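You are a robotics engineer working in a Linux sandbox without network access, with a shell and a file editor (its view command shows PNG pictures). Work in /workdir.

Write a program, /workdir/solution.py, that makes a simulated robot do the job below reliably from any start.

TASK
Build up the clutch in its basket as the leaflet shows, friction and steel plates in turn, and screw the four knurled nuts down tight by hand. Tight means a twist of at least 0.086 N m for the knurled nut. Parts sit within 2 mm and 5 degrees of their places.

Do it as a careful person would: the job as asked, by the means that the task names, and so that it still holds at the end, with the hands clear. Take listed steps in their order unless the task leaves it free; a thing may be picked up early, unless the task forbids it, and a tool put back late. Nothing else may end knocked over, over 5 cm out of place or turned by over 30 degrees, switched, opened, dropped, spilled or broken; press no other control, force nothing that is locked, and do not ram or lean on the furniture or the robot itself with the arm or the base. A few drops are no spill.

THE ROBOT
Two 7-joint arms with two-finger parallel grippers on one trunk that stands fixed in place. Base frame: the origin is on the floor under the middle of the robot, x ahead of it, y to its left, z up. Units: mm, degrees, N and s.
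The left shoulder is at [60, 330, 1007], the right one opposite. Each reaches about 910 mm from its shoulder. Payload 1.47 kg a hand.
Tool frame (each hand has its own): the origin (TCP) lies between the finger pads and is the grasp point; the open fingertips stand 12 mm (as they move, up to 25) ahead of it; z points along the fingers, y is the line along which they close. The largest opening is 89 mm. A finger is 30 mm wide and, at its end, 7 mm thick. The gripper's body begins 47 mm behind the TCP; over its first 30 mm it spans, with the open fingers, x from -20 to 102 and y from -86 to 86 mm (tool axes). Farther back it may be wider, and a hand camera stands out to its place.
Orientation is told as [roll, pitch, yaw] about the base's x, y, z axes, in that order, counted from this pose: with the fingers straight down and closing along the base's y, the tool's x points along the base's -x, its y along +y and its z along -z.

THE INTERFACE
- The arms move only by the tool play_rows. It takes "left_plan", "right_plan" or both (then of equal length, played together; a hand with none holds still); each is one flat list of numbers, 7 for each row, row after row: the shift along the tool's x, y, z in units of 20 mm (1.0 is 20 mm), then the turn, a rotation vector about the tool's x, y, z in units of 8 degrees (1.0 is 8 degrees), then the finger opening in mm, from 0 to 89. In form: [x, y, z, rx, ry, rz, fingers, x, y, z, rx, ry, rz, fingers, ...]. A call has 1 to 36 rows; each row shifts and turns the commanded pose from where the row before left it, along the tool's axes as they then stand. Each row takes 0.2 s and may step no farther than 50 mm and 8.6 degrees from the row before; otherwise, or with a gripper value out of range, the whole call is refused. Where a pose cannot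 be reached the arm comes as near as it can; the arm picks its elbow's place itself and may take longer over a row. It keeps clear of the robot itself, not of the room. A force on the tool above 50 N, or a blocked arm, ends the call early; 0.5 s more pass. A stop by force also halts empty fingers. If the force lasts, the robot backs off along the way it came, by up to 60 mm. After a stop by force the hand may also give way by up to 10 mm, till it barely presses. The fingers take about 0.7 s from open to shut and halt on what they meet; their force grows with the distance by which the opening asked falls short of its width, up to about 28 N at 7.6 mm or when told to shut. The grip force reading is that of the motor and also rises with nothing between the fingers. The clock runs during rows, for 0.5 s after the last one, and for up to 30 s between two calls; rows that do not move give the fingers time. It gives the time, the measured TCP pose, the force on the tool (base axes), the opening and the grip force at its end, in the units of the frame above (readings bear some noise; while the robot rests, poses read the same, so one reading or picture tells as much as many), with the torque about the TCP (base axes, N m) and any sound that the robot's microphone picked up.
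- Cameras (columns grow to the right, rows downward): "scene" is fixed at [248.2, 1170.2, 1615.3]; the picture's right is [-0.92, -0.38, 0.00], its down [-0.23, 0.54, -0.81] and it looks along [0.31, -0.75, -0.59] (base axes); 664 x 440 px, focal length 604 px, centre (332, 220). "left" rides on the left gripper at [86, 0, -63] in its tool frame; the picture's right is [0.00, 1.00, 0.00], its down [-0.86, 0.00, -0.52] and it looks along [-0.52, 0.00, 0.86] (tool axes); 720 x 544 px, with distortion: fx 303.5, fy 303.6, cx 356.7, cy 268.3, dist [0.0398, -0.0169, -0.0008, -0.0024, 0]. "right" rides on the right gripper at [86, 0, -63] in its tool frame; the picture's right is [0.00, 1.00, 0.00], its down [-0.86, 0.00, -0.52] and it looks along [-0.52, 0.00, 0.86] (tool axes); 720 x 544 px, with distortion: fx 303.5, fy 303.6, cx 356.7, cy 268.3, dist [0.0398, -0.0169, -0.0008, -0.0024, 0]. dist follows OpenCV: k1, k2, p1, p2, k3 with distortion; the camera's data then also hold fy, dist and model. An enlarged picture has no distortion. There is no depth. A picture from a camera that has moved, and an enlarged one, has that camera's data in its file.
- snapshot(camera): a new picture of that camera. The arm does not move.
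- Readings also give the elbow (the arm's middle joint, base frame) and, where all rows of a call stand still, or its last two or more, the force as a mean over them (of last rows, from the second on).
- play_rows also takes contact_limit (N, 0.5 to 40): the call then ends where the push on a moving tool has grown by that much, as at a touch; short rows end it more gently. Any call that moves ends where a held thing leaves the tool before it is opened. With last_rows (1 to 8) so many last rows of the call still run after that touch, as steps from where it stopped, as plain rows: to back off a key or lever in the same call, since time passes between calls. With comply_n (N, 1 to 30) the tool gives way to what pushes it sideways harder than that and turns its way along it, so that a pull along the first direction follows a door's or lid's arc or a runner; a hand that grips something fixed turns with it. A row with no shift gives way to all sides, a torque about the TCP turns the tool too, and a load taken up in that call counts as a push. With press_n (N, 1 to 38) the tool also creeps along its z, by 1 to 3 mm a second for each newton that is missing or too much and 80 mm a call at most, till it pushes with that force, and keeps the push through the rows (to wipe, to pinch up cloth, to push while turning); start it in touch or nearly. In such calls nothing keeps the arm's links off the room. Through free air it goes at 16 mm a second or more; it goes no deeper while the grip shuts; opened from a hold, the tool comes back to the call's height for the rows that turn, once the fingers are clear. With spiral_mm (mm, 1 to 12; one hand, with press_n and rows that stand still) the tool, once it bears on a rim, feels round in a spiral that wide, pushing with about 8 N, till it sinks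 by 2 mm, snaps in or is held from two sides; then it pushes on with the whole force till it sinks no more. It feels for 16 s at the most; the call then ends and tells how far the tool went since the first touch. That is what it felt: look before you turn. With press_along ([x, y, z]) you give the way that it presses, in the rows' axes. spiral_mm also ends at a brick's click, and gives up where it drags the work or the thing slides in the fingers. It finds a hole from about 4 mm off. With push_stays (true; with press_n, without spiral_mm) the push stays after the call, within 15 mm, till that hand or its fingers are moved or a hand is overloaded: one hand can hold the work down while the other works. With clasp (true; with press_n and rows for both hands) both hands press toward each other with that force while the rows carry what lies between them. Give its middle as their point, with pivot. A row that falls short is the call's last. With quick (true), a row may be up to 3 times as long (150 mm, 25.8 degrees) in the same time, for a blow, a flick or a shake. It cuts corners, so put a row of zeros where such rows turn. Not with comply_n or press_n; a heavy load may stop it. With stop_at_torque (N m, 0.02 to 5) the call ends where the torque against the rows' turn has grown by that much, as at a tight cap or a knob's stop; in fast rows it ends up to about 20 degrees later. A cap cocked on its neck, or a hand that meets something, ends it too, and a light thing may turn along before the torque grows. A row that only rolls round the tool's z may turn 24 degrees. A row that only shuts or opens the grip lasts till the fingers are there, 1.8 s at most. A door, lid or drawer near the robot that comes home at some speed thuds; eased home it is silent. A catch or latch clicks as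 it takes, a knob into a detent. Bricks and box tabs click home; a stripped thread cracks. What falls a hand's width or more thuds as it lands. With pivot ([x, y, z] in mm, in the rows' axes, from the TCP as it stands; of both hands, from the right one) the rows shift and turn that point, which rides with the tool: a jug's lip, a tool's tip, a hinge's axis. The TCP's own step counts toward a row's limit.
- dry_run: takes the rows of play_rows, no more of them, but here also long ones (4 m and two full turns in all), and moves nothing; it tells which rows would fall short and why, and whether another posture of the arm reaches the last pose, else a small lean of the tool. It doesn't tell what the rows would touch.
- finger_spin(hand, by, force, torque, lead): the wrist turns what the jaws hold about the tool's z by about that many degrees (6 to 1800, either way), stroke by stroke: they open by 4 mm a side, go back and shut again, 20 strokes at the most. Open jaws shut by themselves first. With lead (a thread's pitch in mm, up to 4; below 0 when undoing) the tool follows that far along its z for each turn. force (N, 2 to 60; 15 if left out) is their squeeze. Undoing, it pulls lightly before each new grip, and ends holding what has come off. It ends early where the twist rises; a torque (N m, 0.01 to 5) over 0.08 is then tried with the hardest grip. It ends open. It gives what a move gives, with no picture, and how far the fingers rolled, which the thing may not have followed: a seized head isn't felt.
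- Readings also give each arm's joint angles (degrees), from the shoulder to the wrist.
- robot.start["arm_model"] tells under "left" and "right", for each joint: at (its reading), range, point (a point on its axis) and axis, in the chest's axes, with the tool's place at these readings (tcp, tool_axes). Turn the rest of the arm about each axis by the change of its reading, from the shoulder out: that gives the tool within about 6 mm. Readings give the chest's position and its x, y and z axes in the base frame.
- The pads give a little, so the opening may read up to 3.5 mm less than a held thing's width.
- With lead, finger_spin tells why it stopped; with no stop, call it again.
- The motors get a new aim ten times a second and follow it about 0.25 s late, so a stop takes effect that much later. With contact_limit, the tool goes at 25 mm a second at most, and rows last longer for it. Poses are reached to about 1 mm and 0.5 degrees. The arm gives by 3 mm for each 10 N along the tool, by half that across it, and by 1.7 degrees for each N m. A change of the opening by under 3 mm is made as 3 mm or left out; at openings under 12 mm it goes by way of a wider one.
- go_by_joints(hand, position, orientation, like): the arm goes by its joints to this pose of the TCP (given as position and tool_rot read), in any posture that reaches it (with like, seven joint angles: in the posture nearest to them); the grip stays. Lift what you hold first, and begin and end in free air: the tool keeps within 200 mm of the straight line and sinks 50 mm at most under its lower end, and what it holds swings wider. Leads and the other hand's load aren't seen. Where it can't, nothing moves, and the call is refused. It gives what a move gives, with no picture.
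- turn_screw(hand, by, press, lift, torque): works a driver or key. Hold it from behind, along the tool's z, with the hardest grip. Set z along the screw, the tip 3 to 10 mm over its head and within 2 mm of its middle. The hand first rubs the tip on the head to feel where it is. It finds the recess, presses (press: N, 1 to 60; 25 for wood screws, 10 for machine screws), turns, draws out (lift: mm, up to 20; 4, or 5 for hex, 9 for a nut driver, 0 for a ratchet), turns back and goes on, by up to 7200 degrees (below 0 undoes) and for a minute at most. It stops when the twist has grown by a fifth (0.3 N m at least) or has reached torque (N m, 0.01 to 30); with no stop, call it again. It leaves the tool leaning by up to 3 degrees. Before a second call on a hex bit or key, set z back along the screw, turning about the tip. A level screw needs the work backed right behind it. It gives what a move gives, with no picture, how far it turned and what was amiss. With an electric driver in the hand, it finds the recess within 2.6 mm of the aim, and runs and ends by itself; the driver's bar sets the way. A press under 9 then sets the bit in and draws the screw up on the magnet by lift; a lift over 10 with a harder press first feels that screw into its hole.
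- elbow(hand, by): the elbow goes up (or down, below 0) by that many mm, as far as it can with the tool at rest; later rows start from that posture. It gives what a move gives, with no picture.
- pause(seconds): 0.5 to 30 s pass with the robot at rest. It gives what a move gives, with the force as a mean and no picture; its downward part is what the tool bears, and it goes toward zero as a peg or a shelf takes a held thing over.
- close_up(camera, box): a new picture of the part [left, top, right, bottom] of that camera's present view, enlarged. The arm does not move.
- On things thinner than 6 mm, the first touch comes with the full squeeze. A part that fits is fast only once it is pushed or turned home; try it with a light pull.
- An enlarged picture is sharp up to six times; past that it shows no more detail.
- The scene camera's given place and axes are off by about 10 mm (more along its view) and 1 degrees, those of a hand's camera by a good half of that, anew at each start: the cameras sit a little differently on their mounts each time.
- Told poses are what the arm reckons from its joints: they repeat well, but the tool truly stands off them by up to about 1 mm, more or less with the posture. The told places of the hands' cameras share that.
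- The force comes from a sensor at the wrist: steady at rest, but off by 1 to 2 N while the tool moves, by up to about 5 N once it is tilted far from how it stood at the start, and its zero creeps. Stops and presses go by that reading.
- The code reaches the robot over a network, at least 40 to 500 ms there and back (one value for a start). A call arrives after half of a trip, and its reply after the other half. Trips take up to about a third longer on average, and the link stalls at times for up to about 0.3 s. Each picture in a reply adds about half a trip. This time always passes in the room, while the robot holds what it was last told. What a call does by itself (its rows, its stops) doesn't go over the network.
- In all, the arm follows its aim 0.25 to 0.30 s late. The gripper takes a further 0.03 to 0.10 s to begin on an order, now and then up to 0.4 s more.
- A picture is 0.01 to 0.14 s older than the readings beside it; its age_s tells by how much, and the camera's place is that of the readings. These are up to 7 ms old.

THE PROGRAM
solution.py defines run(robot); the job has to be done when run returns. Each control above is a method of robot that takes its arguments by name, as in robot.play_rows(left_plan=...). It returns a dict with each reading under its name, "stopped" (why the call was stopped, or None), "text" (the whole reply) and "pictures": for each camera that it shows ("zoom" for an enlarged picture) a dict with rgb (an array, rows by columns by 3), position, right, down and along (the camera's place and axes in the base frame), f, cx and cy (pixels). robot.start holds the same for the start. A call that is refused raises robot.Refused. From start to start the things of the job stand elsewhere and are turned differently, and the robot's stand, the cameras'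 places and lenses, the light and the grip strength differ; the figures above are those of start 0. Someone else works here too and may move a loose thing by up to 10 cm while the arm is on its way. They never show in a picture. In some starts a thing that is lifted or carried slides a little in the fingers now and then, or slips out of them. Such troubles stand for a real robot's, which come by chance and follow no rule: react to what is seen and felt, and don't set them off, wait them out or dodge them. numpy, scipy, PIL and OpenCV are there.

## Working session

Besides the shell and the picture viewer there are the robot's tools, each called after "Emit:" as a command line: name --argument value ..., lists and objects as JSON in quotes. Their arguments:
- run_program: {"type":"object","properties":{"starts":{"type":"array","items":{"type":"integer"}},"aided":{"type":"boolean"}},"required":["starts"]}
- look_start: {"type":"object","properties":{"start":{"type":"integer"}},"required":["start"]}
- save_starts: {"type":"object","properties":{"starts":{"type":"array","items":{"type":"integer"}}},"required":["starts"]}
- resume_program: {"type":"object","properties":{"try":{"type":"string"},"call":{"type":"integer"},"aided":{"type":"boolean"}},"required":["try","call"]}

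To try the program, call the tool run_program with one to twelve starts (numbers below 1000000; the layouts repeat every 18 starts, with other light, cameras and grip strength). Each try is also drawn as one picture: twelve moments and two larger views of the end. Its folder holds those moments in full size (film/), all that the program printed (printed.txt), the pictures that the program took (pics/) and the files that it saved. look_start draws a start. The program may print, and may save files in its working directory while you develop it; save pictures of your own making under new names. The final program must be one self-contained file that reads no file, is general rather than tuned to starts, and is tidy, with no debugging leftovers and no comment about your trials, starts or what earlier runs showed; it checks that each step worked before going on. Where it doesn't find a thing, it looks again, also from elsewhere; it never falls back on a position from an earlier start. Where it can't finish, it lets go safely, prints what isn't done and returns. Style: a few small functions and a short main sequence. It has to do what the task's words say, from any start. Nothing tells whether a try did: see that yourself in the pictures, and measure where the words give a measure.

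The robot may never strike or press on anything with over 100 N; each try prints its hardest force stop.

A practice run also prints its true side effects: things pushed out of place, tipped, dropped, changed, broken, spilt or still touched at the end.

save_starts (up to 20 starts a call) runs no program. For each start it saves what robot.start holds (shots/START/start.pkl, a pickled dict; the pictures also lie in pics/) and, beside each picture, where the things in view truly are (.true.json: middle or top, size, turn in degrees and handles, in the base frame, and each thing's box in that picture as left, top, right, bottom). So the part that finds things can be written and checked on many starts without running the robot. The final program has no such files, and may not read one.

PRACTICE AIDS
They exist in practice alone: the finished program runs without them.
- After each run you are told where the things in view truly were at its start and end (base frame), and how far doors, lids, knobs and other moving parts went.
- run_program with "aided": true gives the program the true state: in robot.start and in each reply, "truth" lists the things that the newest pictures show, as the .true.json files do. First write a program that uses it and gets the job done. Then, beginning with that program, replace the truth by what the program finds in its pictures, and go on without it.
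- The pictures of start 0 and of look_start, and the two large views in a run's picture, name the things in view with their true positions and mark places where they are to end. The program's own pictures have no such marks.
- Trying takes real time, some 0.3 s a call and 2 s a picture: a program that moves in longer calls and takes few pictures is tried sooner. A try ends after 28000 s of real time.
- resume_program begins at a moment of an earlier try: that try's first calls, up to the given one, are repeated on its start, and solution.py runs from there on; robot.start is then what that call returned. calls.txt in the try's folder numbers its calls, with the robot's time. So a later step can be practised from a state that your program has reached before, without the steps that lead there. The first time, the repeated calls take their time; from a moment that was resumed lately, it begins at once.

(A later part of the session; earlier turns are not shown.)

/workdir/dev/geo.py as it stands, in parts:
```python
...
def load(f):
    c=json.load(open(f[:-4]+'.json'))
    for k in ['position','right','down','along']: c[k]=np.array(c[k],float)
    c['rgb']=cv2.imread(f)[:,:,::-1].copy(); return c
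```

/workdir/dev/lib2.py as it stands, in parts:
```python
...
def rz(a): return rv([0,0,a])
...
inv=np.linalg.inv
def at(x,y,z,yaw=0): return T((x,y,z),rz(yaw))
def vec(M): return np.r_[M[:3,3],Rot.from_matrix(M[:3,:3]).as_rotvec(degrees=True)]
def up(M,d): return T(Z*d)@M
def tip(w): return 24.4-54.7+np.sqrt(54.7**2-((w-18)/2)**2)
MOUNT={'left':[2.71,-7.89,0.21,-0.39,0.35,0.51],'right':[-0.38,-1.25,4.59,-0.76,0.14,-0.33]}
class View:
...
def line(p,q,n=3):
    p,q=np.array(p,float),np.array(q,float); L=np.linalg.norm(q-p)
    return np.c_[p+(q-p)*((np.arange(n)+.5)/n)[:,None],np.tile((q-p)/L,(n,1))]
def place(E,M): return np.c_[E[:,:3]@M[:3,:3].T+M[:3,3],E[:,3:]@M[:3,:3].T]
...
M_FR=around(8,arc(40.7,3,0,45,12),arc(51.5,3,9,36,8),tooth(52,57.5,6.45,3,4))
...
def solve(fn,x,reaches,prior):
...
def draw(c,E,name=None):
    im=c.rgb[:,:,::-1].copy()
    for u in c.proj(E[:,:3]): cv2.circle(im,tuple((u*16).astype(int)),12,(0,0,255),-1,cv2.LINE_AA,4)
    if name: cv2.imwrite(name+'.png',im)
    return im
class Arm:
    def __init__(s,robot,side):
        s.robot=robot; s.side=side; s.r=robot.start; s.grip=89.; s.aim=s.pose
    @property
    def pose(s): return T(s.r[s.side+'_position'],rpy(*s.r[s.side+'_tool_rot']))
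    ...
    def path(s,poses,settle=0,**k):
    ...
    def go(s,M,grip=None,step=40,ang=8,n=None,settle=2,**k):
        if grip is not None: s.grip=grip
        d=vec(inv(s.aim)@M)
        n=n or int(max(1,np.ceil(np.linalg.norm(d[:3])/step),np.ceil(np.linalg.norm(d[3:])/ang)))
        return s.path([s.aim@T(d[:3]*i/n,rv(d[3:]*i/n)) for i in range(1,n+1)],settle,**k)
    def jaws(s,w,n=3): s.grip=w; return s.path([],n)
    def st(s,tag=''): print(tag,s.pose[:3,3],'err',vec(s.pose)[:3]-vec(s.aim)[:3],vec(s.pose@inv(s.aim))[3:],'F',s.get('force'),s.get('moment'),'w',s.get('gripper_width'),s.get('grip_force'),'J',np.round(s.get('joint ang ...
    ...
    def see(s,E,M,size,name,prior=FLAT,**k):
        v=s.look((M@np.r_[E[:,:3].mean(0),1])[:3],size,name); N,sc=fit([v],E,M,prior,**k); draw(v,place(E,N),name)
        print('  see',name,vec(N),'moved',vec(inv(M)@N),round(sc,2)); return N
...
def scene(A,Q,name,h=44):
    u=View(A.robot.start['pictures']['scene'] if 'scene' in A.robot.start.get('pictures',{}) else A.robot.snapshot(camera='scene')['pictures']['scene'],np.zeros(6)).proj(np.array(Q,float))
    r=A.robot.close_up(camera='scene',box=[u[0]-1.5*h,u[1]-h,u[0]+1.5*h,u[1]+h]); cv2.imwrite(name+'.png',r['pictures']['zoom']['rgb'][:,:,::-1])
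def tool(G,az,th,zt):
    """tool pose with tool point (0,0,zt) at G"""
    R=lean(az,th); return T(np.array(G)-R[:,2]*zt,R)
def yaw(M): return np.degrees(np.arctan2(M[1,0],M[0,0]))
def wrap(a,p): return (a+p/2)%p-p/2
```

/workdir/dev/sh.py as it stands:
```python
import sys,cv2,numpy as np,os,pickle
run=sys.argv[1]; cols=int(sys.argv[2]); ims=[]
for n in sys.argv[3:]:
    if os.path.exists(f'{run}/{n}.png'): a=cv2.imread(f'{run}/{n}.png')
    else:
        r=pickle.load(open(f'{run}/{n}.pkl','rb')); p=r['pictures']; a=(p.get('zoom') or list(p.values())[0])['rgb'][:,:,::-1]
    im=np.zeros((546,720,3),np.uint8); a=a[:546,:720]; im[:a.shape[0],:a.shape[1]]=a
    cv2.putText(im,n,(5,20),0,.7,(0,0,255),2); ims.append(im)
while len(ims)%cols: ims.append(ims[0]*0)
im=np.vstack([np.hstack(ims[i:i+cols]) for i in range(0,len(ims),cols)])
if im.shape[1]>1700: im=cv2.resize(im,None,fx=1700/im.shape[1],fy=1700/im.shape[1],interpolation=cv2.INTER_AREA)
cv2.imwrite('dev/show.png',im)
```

View /workdir/dev/show.png

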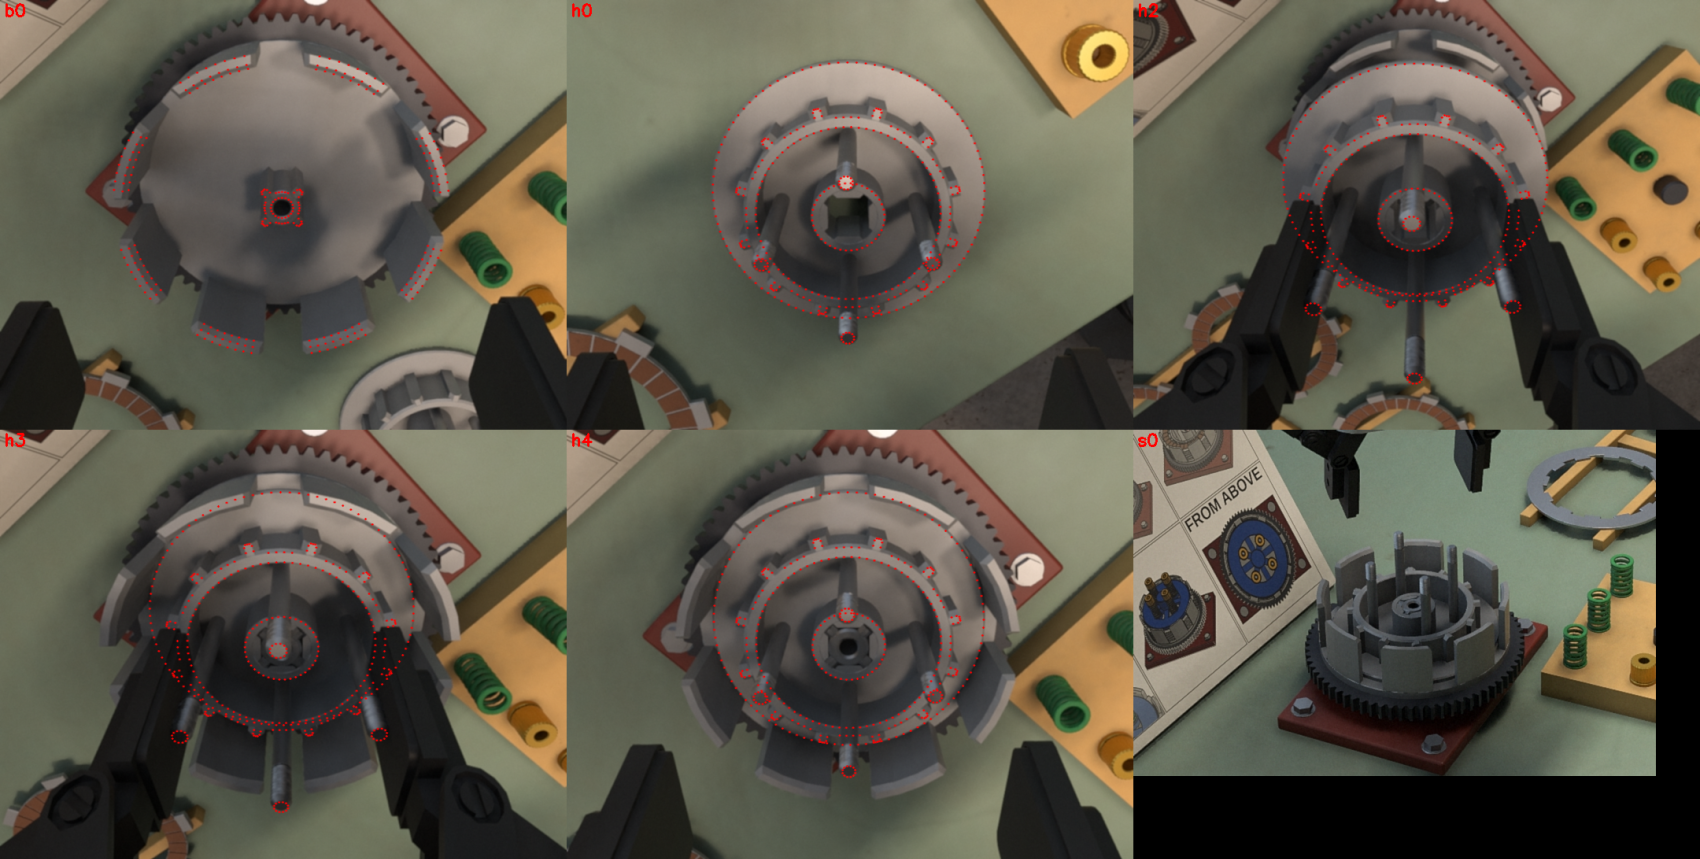

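```bash
cd /workdir; cat > dev/t2.py <<'EOF'
def run(robot):
    L=Arm(robot,'left'); 
    B=at(785.3,159.1,776,-.7)
    L.go(up(L.aim,20))
    F=at(602,371,749,18); th=10
    L.go(tool([602,371,880],-4,th,0),grip=30,settle=3)
    F=L.see(M_FR,F,150,'f0',[5,5,5,.01,.01,5])
    az=-4; side=rz(az)@[0,1,0]
    G=tool(np.r_[F[:2,3],745]+side*46,az,th,tip(15))
    L.go(up(G,30)); L.go(G,step=10,settle=3); L.st('at'); L.jaws(0,4); L.st('gripped')
    hold=inv(L.pose)@F
    hold=inv(L.pose)@L.see(M_FR,L.pose@hold,150,'f1',FREE)
    L.go(up(G,20),step=8); L.st('lift'); L.go(up(G,105),step=20)
    hold=inv(L.pose)@L.see(M_FR,L.pose@hold,150,'f2',FREE)
    k=wrap(yaw(L.pose@hold)-yaw(L.pose)-13+0.7,45)
    goal=B@at(0,0,0,round((yaw(L.pose@hold)-yaw(L.pose)-13)/45)*45)
    L.go(up(goal,75)@inv(hold),step=25,settle=3); L.st('hover')
    hold=inv(L.pose)@L.see(M_FR,L.pose@hold,150,'f3',FREE)
    L.go(up(goal,42)@inv(hold),step=10,settle=3); L.st('hover2'); print(vec(inv(goal)@L.pose@hold))
    L.go(up(L.aim,-10),step=2,contact_limit=3); L.st('down'); print(vec(inv(goal)@L.pose@hold))
    L.see(M_FR,L.pose@hold,150,'f4',FREE); scene(L,[785,160,800],'s0')
    L.jaws(25,3); scene(L,[785,160,800],'s1'); L.go(up(L.aim,50),step=20)
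    L.go(tool([785,160,880],-13,20,0),grip=89,settle=3)
    L.see(M_FR,up(goal,3.4),150,'f5',FREE); scene(L,[785,160,800],'s2')
EOF
sed -i "s/s.robot=robot; s.side=side; s.r=robot.start; s.grip=89.; s.aim=s.pose/s.robot=robot; s.side=side; s.r=robot.start if 'left_position' in robot.start else robot.pause(seconds=.5); s.grip=89. if s.get('grip_force')<5 and s.get('gripper_width')>85 else (0. if s.get('grip_force')>5 else s.get('gripper_width')); s.aim=s.pose/" dev/lib2.py
cat dev/lib2.py dev/t2.py > solution.py
```

```text
(no output)
```

Emit:
resume_program --try "010_start0" --call 19 --aided true

```text
start 0: the program ran to its end; ended at 68 s after 25 calls; force stops 0; side effects: none; picture: runs/011_start0/film.png
truly, at the start (base frame, mm): clutch hub middle [611.0, 217.0, 769.0], turned -83.0 degrees; friction plate middle [602.0, 371.0, 751.0], turned -72.0 degrees; steel plate middle [618.0, -57.0, 750.0], turned -90.0 degrees; friction plate middle [612.0, 510.0, 751.0], turned -72.0 degrees; steel plate middle [602.0, -196.0, 750.0], turned -76.0 degrees; friction plate middle [745.0, 360.0, 751.0], turned -72.0 degrees; steel plate middle [761.0, -74.0, 750.0], turned -62.0 degrees; friction plate middle [756.0, 500.0, 751.0], turned -72.0 degrees; pressure plate middle [745.0, -213.0, 760.0], turned -87.0 degrees; clutch lifter middle [653.0, 83.0, 755.0], turned -88.0 degrees; clutch spring middle [654.0, 43.0, 770.0], turned -88.0 degrees; clutch spring middle [695.0, 124.0, 770.0], turned -88.0 degrees; clutch spring middle [697.0, 84.0, 770.0], turned -88.0 degrees; clutch spring middle [698.0, 44.0, 770.0], turned -88.0 degrees; knurled nut middle [607.0, 121.0, 765.0], turned -178.0 degrees; knurled nut middle [609.0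, 81.0, 765.0], turned -178.0 degrees
truly, at the end (base frame, mm): clutch hub middle [785.0, 159.0, 805.0], turned -91.0 degrees; friction plate middle [785.0, 160.0, 782.0], turned -90.0 degrees; steel plate middle [618.0, -57.0, 750.0], turned -90.0 degrees; friction plate middle [612.0, 508.0, 751.0], turned -71.0 degrees; steel plate middle [602.0, -196.0, 750.0], turned -76.0 degrees; friction plate middle [746.0, 359.0, 751.0], turned -71.0 degrees; steel plate middle [761.0, -74.0, 750.0], turned -62.0 degrees; friction plate middle [755.0, 499.0, 751.0], turned -71.0 degrees; pressure plate middle [745.0, -213.0, 760.0], turned -87.0 degrees; clutch lifter middle [653.0, 83.0, 755.0], turned -88.0 degrees; clutch spring middle [654.0, 43.0, 770.0], turned -88.0 degrees; clutch spring middle [695.0, 124.0, 770.0], turned -88.0 degrees; clutch spring middle [697.0, 84.0, 770.0], turned -88.0 degrees; clutch spring middle [698.0, 44.0, 770.0], turned -88.0 degrees; knurled nut middle [607.0, 121.0, 765.0], turned -178.0 degrees; knurled nut middle [609.0, 81.0, 765.0], turned -178.0 degrees
  see f0 [602.02 370.36 748.3    0.    -0.    18.26] moved [-0.18 -0.62 -0.7   0.   -0.    0.26] 0.82
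at [601.2 417.  771.8] err [0.2  0.46 2.79] [ 0.39 -0.03  0.07] F [-1.9, -0.5, 4.7] [0.11, 0.04, 0.05] w 30.4 0.3 J [ 31  36 -42 117  46  33 -46] 44.4
gripped [601.9 417.6 772.3] err [0.9  1.06 3.29] [ 0.48 -0.23  0.19] F [-0.9, 0.7, 4.9] [0.0, -0.09, 0.01] w 13.6 28.2 J [ 31  35 -41 117  46  33 -46] 46.2
  see f1 [603.24 371.66 748.19  -0.13   0.06  18.79] moved [ 1.57  0.85 -0.11 -0.11  0.08  0.53] 0.71
lift [600.5 416.9 790. ] err [-0.5   0.36  0.99] [0.4  0.07 0.07] F [-0.1, 0.0, -0.3] [0.02, -0.03, 0.01] w 13.6 27.8 J [ 33  33 -44 117  44  35 -44] 48.4
  see f2 [602.73 370.79 850.92   0.01   0.71  18.61] moved [-0.15  0.1   0.13  0.32  0.04 -0.02] 0.74
hover [799.8 202.8 874.6] err [ 0.36 -0.05 -0.25] [-0.09 -0.08 -0.27] F [-0.6, 0.1, -0.1] [0.0, -0.09, 0.0] w 13.3 27.9 J [ 22  64 -35  41  36  71 -25] 54.8
  see f3 [785.19 159.21 850.88  -0.05  -0.15  -1.01] moved [-0.29  0.13  0.08  0.04 -0.07 -0.04] 0.71
hover2 [800.  202.5 841.7] err [ 0.26 -0.25 -0.02] [-0.01 -0.06 -0.21] F [-0.3, -0.1, -0.3] [0.04, -0.04, 0.01] w 13.3 27.4 J [ 22  66 -34  44  36  67 -26] 57.4
[ 0.13 -0.2  41.97 -0.01 -0.06 -0.21]
STOP stopped in row 8 (left hand): the force on the tool changed by as much as was asked; the commanded pose now lies on the row's line, as far along as the tool got
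down [800.4 202.6 834.4] err [0. 0. 0.] [ 0. -0.  0.] F [-0.4, -0.2, 0.6] [0.06, -0.07, 0.01] w 13.3 28.2 J [ 22  66 -34  45  36  66 -26] 59.7
[ 0.53 -0.09 34.67 -0.01 -0.06 -0.21]
  see f4 [786.21 159.26 810.25   0.21  -0.08  -0.94] moved [ 0.38  0.27 -0.43  0.22 -0.02 -0.03] 0.68
  see f5 [785.23 159.44 779.59  -0.05  -0.06  -0.38] moved [-0.08  0.34  0.19 -0.05 -0.06  0.32] 0.56
```

```bash
cd /workdir; python3 dev/sh.py runs/011_start0 3 f0 f1 f4 s0 s1 f5; cat runs/011_start0/calls.txt | tail -28
```

```text
17 31.9 s close_up
18 33.7 s play_rows
19 35.6 s play_rows
20 37.0 s play_rows
21 40.0 s play_rows
22 40.3 s close_up
23 42.2 s play_rows
24 44.4 s play_rows
25 46.2 s play_rows
26 46.5 s close_up
27 48.4 s play_rows
28 50.6 s play_rows
29 50.9 s close_up
30 54.8 s play_rows
31 55.1 s close_up
32 57.4 s play_rows
33 59.7 s play_rows
34 60.1 s close_up
35 60.6 s snapshot
36 61.0 s close_up
37 62.7 s play_rows
38 63.0 s snapshot
39 63.4 s close_up
40 65.3 s play_rows
41 67.1 s play_rows
42 67.4 s close_up
43 67.8 s snapshot
44 68.2 s close_up
```

View /workdir/dev/show.png

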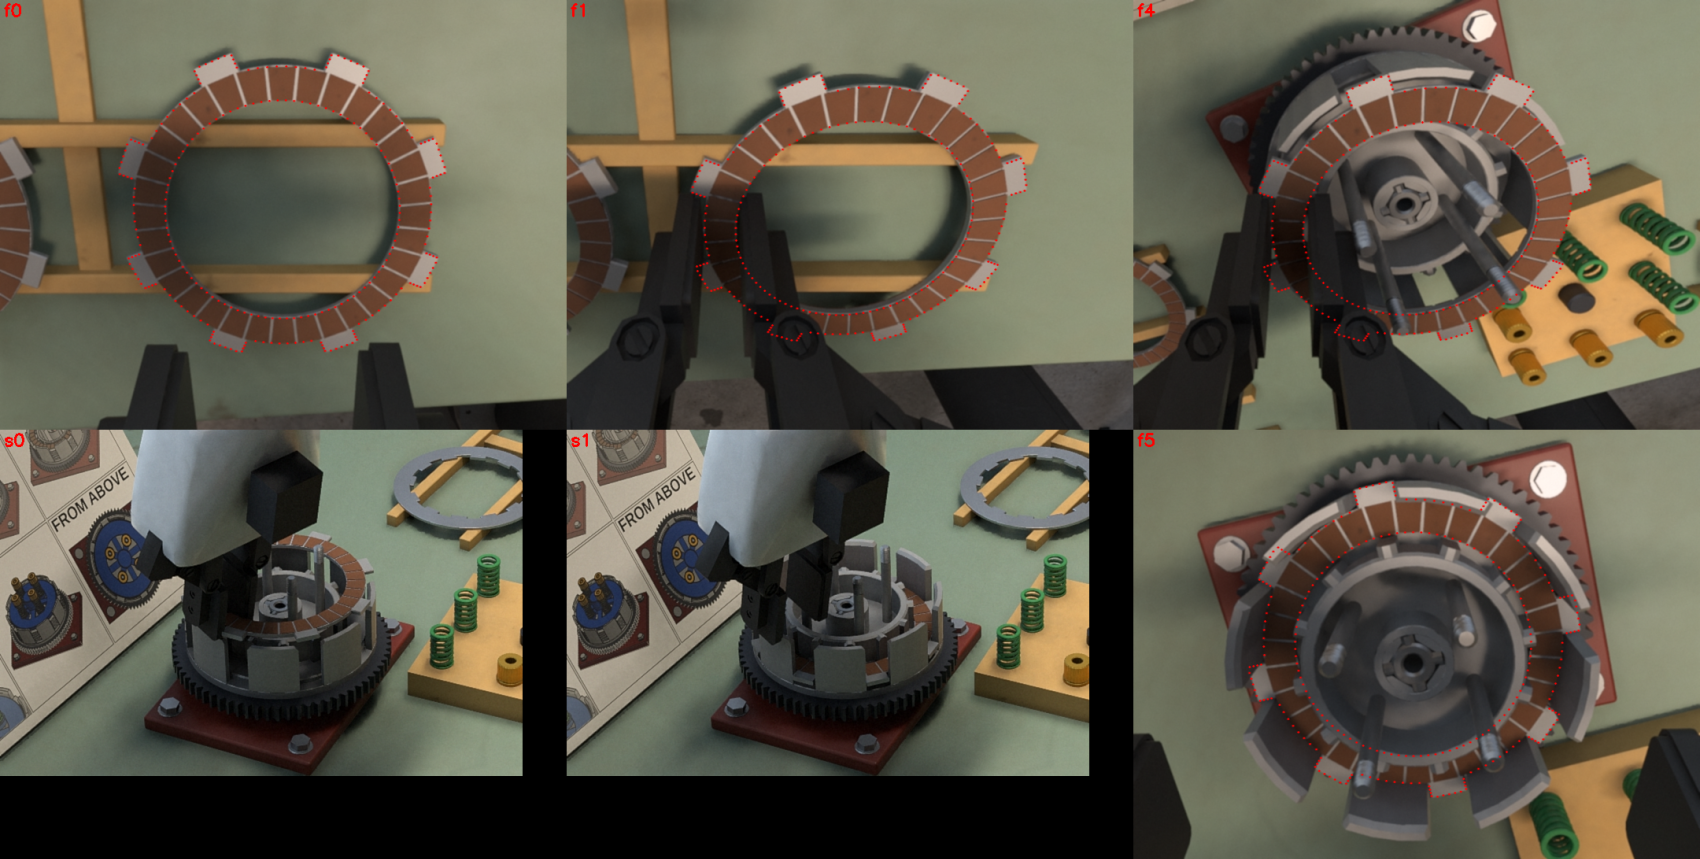

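```bash
cd /workdir; cat > dev/t3.py <<'EOF'
def run(robot):
    L=Arm(robot,'left'); 
    B=at(785.3,159.1,776,-.7)
    hold=inv(L.pose)@L.see(M_FR,up(B,42),150,'f3',FREE)
    L.go(B@at(*OFF)@inv(hold),step=10,settle=3); print(vec(inv(B)@L.pose@hold))
    L.jaws(25,3); L.go(up(L.aim,50),step=20)
    L.go(tool([785,160,880],-13,20,0),grip=89,settle=3)
    L.see(M_FR,up(B,3.4),150,'f5',FREE); scene(L,[785,160,800],'s2')
EOF
(cat dev/lib2.py; echo "OFF=(1.3,-1.2,39,0)"; cat dev/t3.py) > solution.py
```

```text
(no output)
```

Emit:
resume_program --try "011_start0" --call 32 --aided true

```text
start 0: the program ran to its end; ended at 66 s after 8 calls; force stops 0; side effects: none; picture: runs/012_start0/film.png
truly, at the start (base frame, mm): clutch hub middle [611.0, 217.0, 769.0], turned -83.0 degrees; friction plate middle [602.0, 371.0, 751.0], turned -72.0 degrees; steel plate middle [618.0, -57.0, 750.0], turned -90.0 degrees; friction plate middle [612.0, 510.0, 751.0], turned -72.0 degrees; steel plate middle [602.0, -196.0, 750.0], turned -76.0 degrees; friction plate middle [745.0, 360.0, 751.0], turned -72.0 degrees; steel plate middle [761.0, -74.0, 750.0], turned -62.0 degrees; friction plate middle [756.0, 500.0, 751.0], turned -72.0 degrees; pressure plate middle [745.0, -213.0, 760.0], turned -87.0 degrees; clutch lifter middle [653.0, 83.0, 755.0], turned -88.0 degrees; clutch spring middle [654.0, 43.0, 770.0], turned -88.0 degrees; clutch spring middle [695.0, 124.0, 770.0], turned -88.0 degrees; clutch spring middle [697.0, 84.0, 770.0], turned -88.0 degrees; clutch spring middle [698.0, 44.0, 770.0], turned -88.0 degrees; knurled nut middle [607.0, 121.0, 765.0], turned -178.0 degrees; knurled nut middle [609.0, 81.0, 765.0],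 turned -178.0 degrees
truly, at the end (base frame, mm): clutch hub middle [785.0, 160.0, 805.0], turned -91.0 degrees; friction plate middle [785.0, 160.0, 782.0], turned -90.0 degrees; steel plate middle [618.0, -57.0, 750.0], turned -90.0 degrees; friction plate middle [612.0, 508.0, 751.0], turned -71.0 degrees; steel plate middle [602.0, -196.0, 750.0], turned -76.0 degrees; friction plate middle [746.0, 359.0, 751.0], turned -71.0 degrees; steel plate middle [761.0, -74.0, 750.0], turned -62.0 degrees; friction plate middle [755.0, 499.0, 751.0], turned -71.0 degrees; pressure plate middle [745.0, -213.0, 760.0], turned -87.0 degrees; clutch lifter middle [653.0, 83.0, 755.0], turned -88.0 degrees; clutch spring middle [654.0, 43.0, 770.0], turned -88.0 degrees; clutch spring middle [695.0, 124.0, 770.0], turned -88.0 degrees; clutch spring middle [697.0, 84.0, 770.0], turned -88.0 degrees; clutch spring middle [698.0, 44.0, 770.0], turned -88.0 degrees; knurled nut middle [607.0, 121.0, 765.0], turned -178.0 degrees; knurled nut middle [609.0, 81.0, 765.0], turned -178.0 degrees
  see f3 [785.73 158.8  817.57   0.11  -0.05  -0.88] moved [ 0.43 -0.3  -0.43  0.11 -0.05 -0.18] 0.74
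[ 0.96 -0.87 38.47  0.11 -0.05 -0.28]
  see f5 [785.27 159.63 779.4   -0.05  -0.05  -0.14] moved [-0.04  0.53  0.   -0.05 -0.05  0.56] 0.56
```

```bash
cd /workdir; (cat dev/lib2.py; echo "OFF=(0,1.5,39,1.5)"; cat dev/t3.py) > solution.py
```

```text
(no output)
```

Emit:
resume_program --try "011_start0" --call 32 --aided true

```text
start 0: the program ran to its end; ended at 66 s after 8 calls; force stops 0; side effects: none; picture: runs/013_start0/film.png
truly, at the start (base frame, mm): clutch hub middle [611.0, 217.0, 769.0], turned -83.0 degrees; friction plate middle [602.0, 371.0, 751.0], turned -72.0 degrees; steel plate middle [618.0, -57.0, 750.0], turned -90.0 degrees; friction plate middle [612.0, 510.0, 751.0], turned -72.0 degrees; steel plate middle [602.0, -196.0, 750.0], turned -76.0 degrees; friction plate middle [745.0, 360.0, 751.0], turned -72.0 degrees; steel plate middle [761.0, -74.0, 750.0], turned -62.0 degrees; friction plate middle [756.0, 500.0, 751.0], turned -72.0 degrees; pressure plate middle [745.0, -213.0, 760.0], turned -87.0 degrees; clutch lifter middle [653.0, 83.0, 755.0], turned -88.0 degrees; clutch spring middle [654.0, 43.0, 770.0], turned -88.0 degrees; clutch spring middle [695.0, 124.0, 770.0], turned -88.0 degrees; clutch spring middle [697.0, 84.0, 770.0], turned -88.0 degrees; clutch spring middle [698.0, 44.0, 770.0], turned -88.0 degrees; knurled nut middle [607.0, 121.0, 765.0], turned -178.0 degrees; knurled nut middle [609.0, 81.0, 765.0], turned -178.0 degrees
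truly, at the end (base frame, mm): clutch hub middle [785.0, 159.0, 805.0], turned -90.0 degrees; friction plate middle [785.0, 159.0, 782.0], turned -90.0 degrees; steel plate middle [618.0, -57.0, 750.0], turned -90.0 degrees; friction plate middle [612.0, 508.0, 751.0], turned -71.0 degrees; steel plate middle [602.0, -196.0, 750.0], turned -76.0 degrees; friction plate middle [746.0, 359.0, 751.0], turned -71.0 degrees; steel plate middle [761.0, -74.0, 750.0], turned -62.0 degrees; friction plate middle [755.0, 499.0, 751.0], turned -71.0 degrees; pressure plate middle [745.0, -213.0, 760.0], turned -87.0 degrees; clutch lifter middle [653.0, 83.0, 755.0], turned -88.0 degrees; clutch spring middle [654.0, 43.0, 770.0], turned -88.0 degrees; clutch spring middle [695.0, 124.0, 770.0], turned -88.0 degrees; clutch spring middle [697.0, 84.0, 770.0], turned -88.0 degrees; clutch spring middle [698.0, 44.0, 770.0], turned -88.0 degrees; knurled nut middle [607.0, 121.0, 765.0], turned -178.0 degrees; knurled nut middle [609.0, 81.0, 765.0], turned -178.0 degrees
  see f3 [785.73 158.8  817.57   0.11  -0.06  -0.89] moved [ 0.43 -0.3  -0.43  0.11 -0.06 -0.19] 0.74
[ 0.03  2.59 38.36  0.15  0.04  1.61]
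  see f5 [785.56 159.31 779.39  -0.11  -0.07  -0.47] moved [ 0.25  0.22 -0.01 -0.11 -0.07  0.23] 0.58
```

```bash
cd /workdir; cat > dev/lay.py <<'EOF'
import json,glob,pickle,numpy as np
np.set_printoptions(precision=0,suppress=True,linewidth=200)
def things(k):
    D={}
    for f in glob.glob(f'shots/{k}/pics/*.true.json'):
        for t in json.load(open(f))['things']: D[(t['name'],tuple(t['centre']))]=t
    return list(D.values())
def need(p,sh,laz=None,margin=4):
    d=np.array(p[:2])-sh; az=np.arctan2(d[1],d[0]); 
    for th in np.arange(0,45,.5):
        la=az if laz is None else laz; t=np.radians(th); z=np.array([np.sin(t)*np.cos(la),np.sin(t)*np.sin(la),-np.cos(t)])
        w=np.array(p)-247*z-np.r_[sh,1007]; u=w-(w@z)*z; w=w-76*u/np.linalg.norm(u)
        if np.linalg.norm(w)<648.9-margin: return th
    return 99
if __name__=='__main__':
  for k in range(18):
    Th=things(k); s=pickle.load(open(f'shots/{k}/start.pkl','rb'))
    F=sorted([t['centre'] for t in Th if t['name']=='friction plate']); S=sorted([t['centre'] for t in Th if t['name'] in('steel plate','pressure plate')])
    out=[]
    for G,sh in ((F,[60,330]),(S,[60,-330]),(S,[60,330])):
        G=np.array(G); o=[]
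        for pair in (G[:2],G[2:]):
            pair=pair[np.argsort(pair[:,1])]; u=pair[1]-pair[0]; u[2]=0; u/=np.linalg.norm(u); la=np.arctan2(u[1],u[0])-np.pi/2
            for p,sg in zip(pair,(-1,1)):
                p=np.r_[p[:2],770]; o.append('%2.0f/%2.0f'%(need(p+44*sg*u,np.array(sh),la),need(p-44*sg*u,np.array(sh),la)))
        out.append(' '.join(o)+' az%3.0f'%np.degrees(la))
    print(k,' | '.join(out),s['chest position'])
EOF
python3 dev/lay.py
```

```text
0  0/ 0  0/ 0  0/ 0  3/ 0 az -4 |  0/ 0  0/ 0  0/ 0 13/ 2 az -7 | 21/ 2  0/ 0 99/99 20/34 az -7 [0.1, 0.0, 1007.1]
1  0/ 0  0/ 0  0/ 0  4/ 0 az  0 |  0/ 0  0/ 0  0/ 6 36/14 az-18 | 22/11  2/ 6 99/99 99/99 az-18 [-0.1, -0.1, 1006.8]
2  0/ 0  0/ 0  0/ 0  4/ 0 az  0 |  0/ 0  0/ 0  0/ 4 20/ 8 az -5 | 34/11  0/ 2 99/99 28/99 az -5 [-0.0, -0.0, 1007.0]
3  0/ 0  0/ 0  0/ 0  2/ 0 az  1 |  0/ 0  0/ 0  0/ 4 22/ 9 az -9 | 34/14  0/ 6 99/99 36/99 az -9 [-0.1, 0.1, 1007.2]
4  0/ 0  0/ 0  8/ 8 14/10 az  3 |  0/ 0  0/ 0  0/ 0  4/ 0 az  3 | 38/ 6  0/ 0 99/99 12/31 az  3 [0.1, -0.2, 1006.9]
5  0/ 0  0/ 0  0/ 0  4/ 0 az  0 |  0/ 0  0/ 0  0/ 4 14/ 6 az  0 | 99/17  0/ 5 99/99 27/99 az  0 [-0.0, -0.0, 1007.0]
6  0/ 0  0/ 0  0/ 0  4/ 0 az  0 |  0/ 0  0/ 0  0/ 0 15/ 4 az -3 | 24/ 3  0/ 0 99/99 18/32 az -3 [0.2, -0.1, 1007.1]
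7  0/ 0  0/ 0  0/ 0  4/ 0 az  0 |  0/ 0  0/ 0  0/ 4 16/ 7 az -1 | 34/ 8  0/ 0 99/99 21/40 az -1 [0.1, -0.3, 1007.1]
8  0/ 0  0/ 0  0/ 0  4/ 0 az  0 |  0/ 0  0/ 0  0/ 4 32/12 az-18 | 22/10  0/ 6 99/99 99/99 az-18 [0.1, -0.1, 1006.9]
9  0/ 0  0/ 0  0/ 0  4/ 0 az -2 |  0/ 0  0/ 0  0/ 0 18/ 4 az-12 | 20/ 4  0/ 0 99/99 27/40 az-12 [0.1, 0.1, 1007.1]
10  0/ 0  0/ 0  0/ 0  2/ 0 az  3 |  0/ 0  0/ 0  0/ 0 20/ 5 az-12 | 19/ 4  0/ 0 99/99 27/40 az-12 [0.1, -0.0, 1007.0]
11  0/ 0  0/ 0  0/ 0  2/ 0 az  1 |  0/ 0  0/ 0  0/ 2 23/ 8 az-12 | 26/10  0/ 3 99/99 34/99 az-12 [0.2, -0.1, 1007.1]
12  0/ 0  0/ 0  0/ 0  7/ 0 az -6 |  0/ 0  0/ 0  0/ 0 12/ 1 az -7 | 24/ 5  0/ 0 99/99 22/37 az -7 [0.1, 0.0, 1007.1]
13  0/ 0  0/ 0  0/ 0  6/ 0 az -4 |  0/ 0  0/ 0  0/ 1  8/ 2 az  8 | 99/15  0/ 0 99/99 16/41 az  8 [0.1, 0.0, 1007.0]
14  0/ 0  0/ 0  0/ 0  4/ 0 az  2 |  0/ 0  0/ 0  0/ 0  6/ 2 az  8 | 99/12  0/ 0 99/99 12/37 az  8 [0.1, 0.1, 1007.0]
15  0/ 0  0/ 0  0/ 0  6/ 0 az -2 |  0/ 0  0/ 0  0/ 2 20/ 7 az -8 | 24/ 6  0/ 0 99/99 26/42 az -8 [-0.0, 0.1, 1007.0]
16  0/ 0  0/ 0  0/ 0  0/ 0 az  1 |  0/ 0  0/ 0  0/ 6 35/14 az-17 | 22/10  0/ 5 99/99 44/99 az-17 [0.0, 0.1, 1007.1]
17  0/ 0  0/ 0  0/ 0  5/ 0 az  0 |  0/ 0  0/ 0  0/ 0  5/ 0 az  0 | 30/ 3  0/ 0 99/99 12/29 az  0 [0.2, 0.0, 1007.1]
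```

```bash
cd /workdir; cat > dev/lay2.py <<'EOF'
import sys; sys.path.insert(0,'dev')
from lay import *
w=lambda a,p:(a+p/2)%p-p/2
for k in range(18):
    Th=things(k)
    F=sorted([t for t in Th if t['name']=='friction plate'],key=lambda t:t['centre']); S=sorted([t for t in Th if t['name'] in('steel plate','pressure plate')],key=lambda t:t['centre'])
    o=[]
    for G,per in ((F,45),(S,30)):
        a,b=sorted([np.array(t['centre']) for t in G[:2]],key=lambda p:p[1]); u=b-a; ang=np.degrees(np.arctan2(u[1],u[0]))
        o.append('rack %4.0f d %3.0f'%(ang,np.linalg.norm(u))+str([round(w(t['yaw']-ang,per if t['name']!='pressure plate' else 90)) for t in G]))
    print(k,*o)
EOF
python3 dev/lay2.py
cat > dev/rack.py <<'EOF'
import sys; sys.path.insert(0,'dev')
from lib2 import *
C=[View(pickle.load(open(f'runs/007_start0/f{i}.pkl','rb'))['pictures']['zoom'],MOUNT['left']) for i in range(8)]+[View(pickle.load(open(f'runs/011_start0/f0.pkl','rb'))['pictures']['zoom'],MOUNT['left'])]
def model(a,b,e,c0,c1,zc,zr):
    return np.vstack([line((-20,s*a,zr),(20,s*a,zr),12) for s in(1,-1)]+[line((-12,s*b,zr),(12,s*b,zr),12) for s in(1,-1)]+[line((52,s*b,zr),(62,s*b,zr),6) for s in(1,-1)]+[line((-e,s*24,zr),(-e,s*32,zr),4) for s in(1,-1)]+[line((c,-18,zc),(c,18,zc),12) for c in (c0,c1)])
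fn=lambda x:[(c,place(model(*x[3:]),at(x[0],x[1],749,x[2]))) for c in C]
x,s=solve(fn,[602,370.5,86,22,32,57,64,76,-2,0],(10,8,6,4,3,2),[.1,1,2]+[3]*7); print(x,s)
cv2.imwrite('dev/o.png',np.hstack([draw(c,E)[:540] for c,E in fn(x)[-3:]]))
EOF
python3 dev/rack.py
```

```text
0 rack   86 d 139[22, 22, 22, 22] rack   83 d 140[-9, 7, 10, 5]
1 rack   90 d 140[22, 22, 22, 22] rack   71 d 140[-9, 7, 10, 5]
2 rack   90 d 140[22, 22, 22, 22] rack   85 d 141[-9, 7, 10, 5]
3 rack   91 d 140[-22, -22, -22, -22] rack   81 d 141[-9, 7, 10, 5]
4 rack   93 d 139[-22, -22, -22, -22] rack   93 d 139[7, -9, 5, 10]
5 rack   90 d 140[22, 22, 22, 22] rack   90 d 140[-9, 7, 10, 5]
6 rack   90 d 140[22, 22, 22, 22] rack   88 d 139[-10, 6, 9, 4]
7 rack   90 d 140[-22, -22, -22, -22] rack   89 d 140[-9, 7, 10, 5]
8 rack   90 d 140[22, 22, 22, 22] rack   72 d 140[-9, 7, 10, 5]
9 rack   88 d 140[22, 22, 22, 22] rack   78 d 140[-9, 7, 10, 5]
10 rack   94 d 140[22, 22, 22, 22] rack   78 d 140[-9, 7, 10, 5]
11 rack   92 d 140[22, 22, 22, 22] rack   78 d 140[-9, 7, 10, 5]
12 rack   84 d 141[22, 22, 22, 22] rack   83 d 140[-9, 7, 10, 5]
13 rack   87 d 140[22, 22, 22, 22] rack   98 d 140[7, -9, 5, 10]
14 rack   92 d 140[22, 22, 22, 22] rack   98 d 140[7, -9, 5, 10]
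15 rack   88 d 140[-22, -22, -22, -22] rack   82 d 139[-9, 7, 10, 5]
16 rack   91 d 140[-22, -22, -22, -22] rack   73 d 140[-9, 7, 10, 5]
17 rack   90 d 140[-22, -22, -22, -22] rack   90 d 140[-9, 7, 10, 5]
[602.02 370.53  85.74  24.1   31.88  54.91  63.99  75.72  -5.12  -1.19] 0.9633625
```

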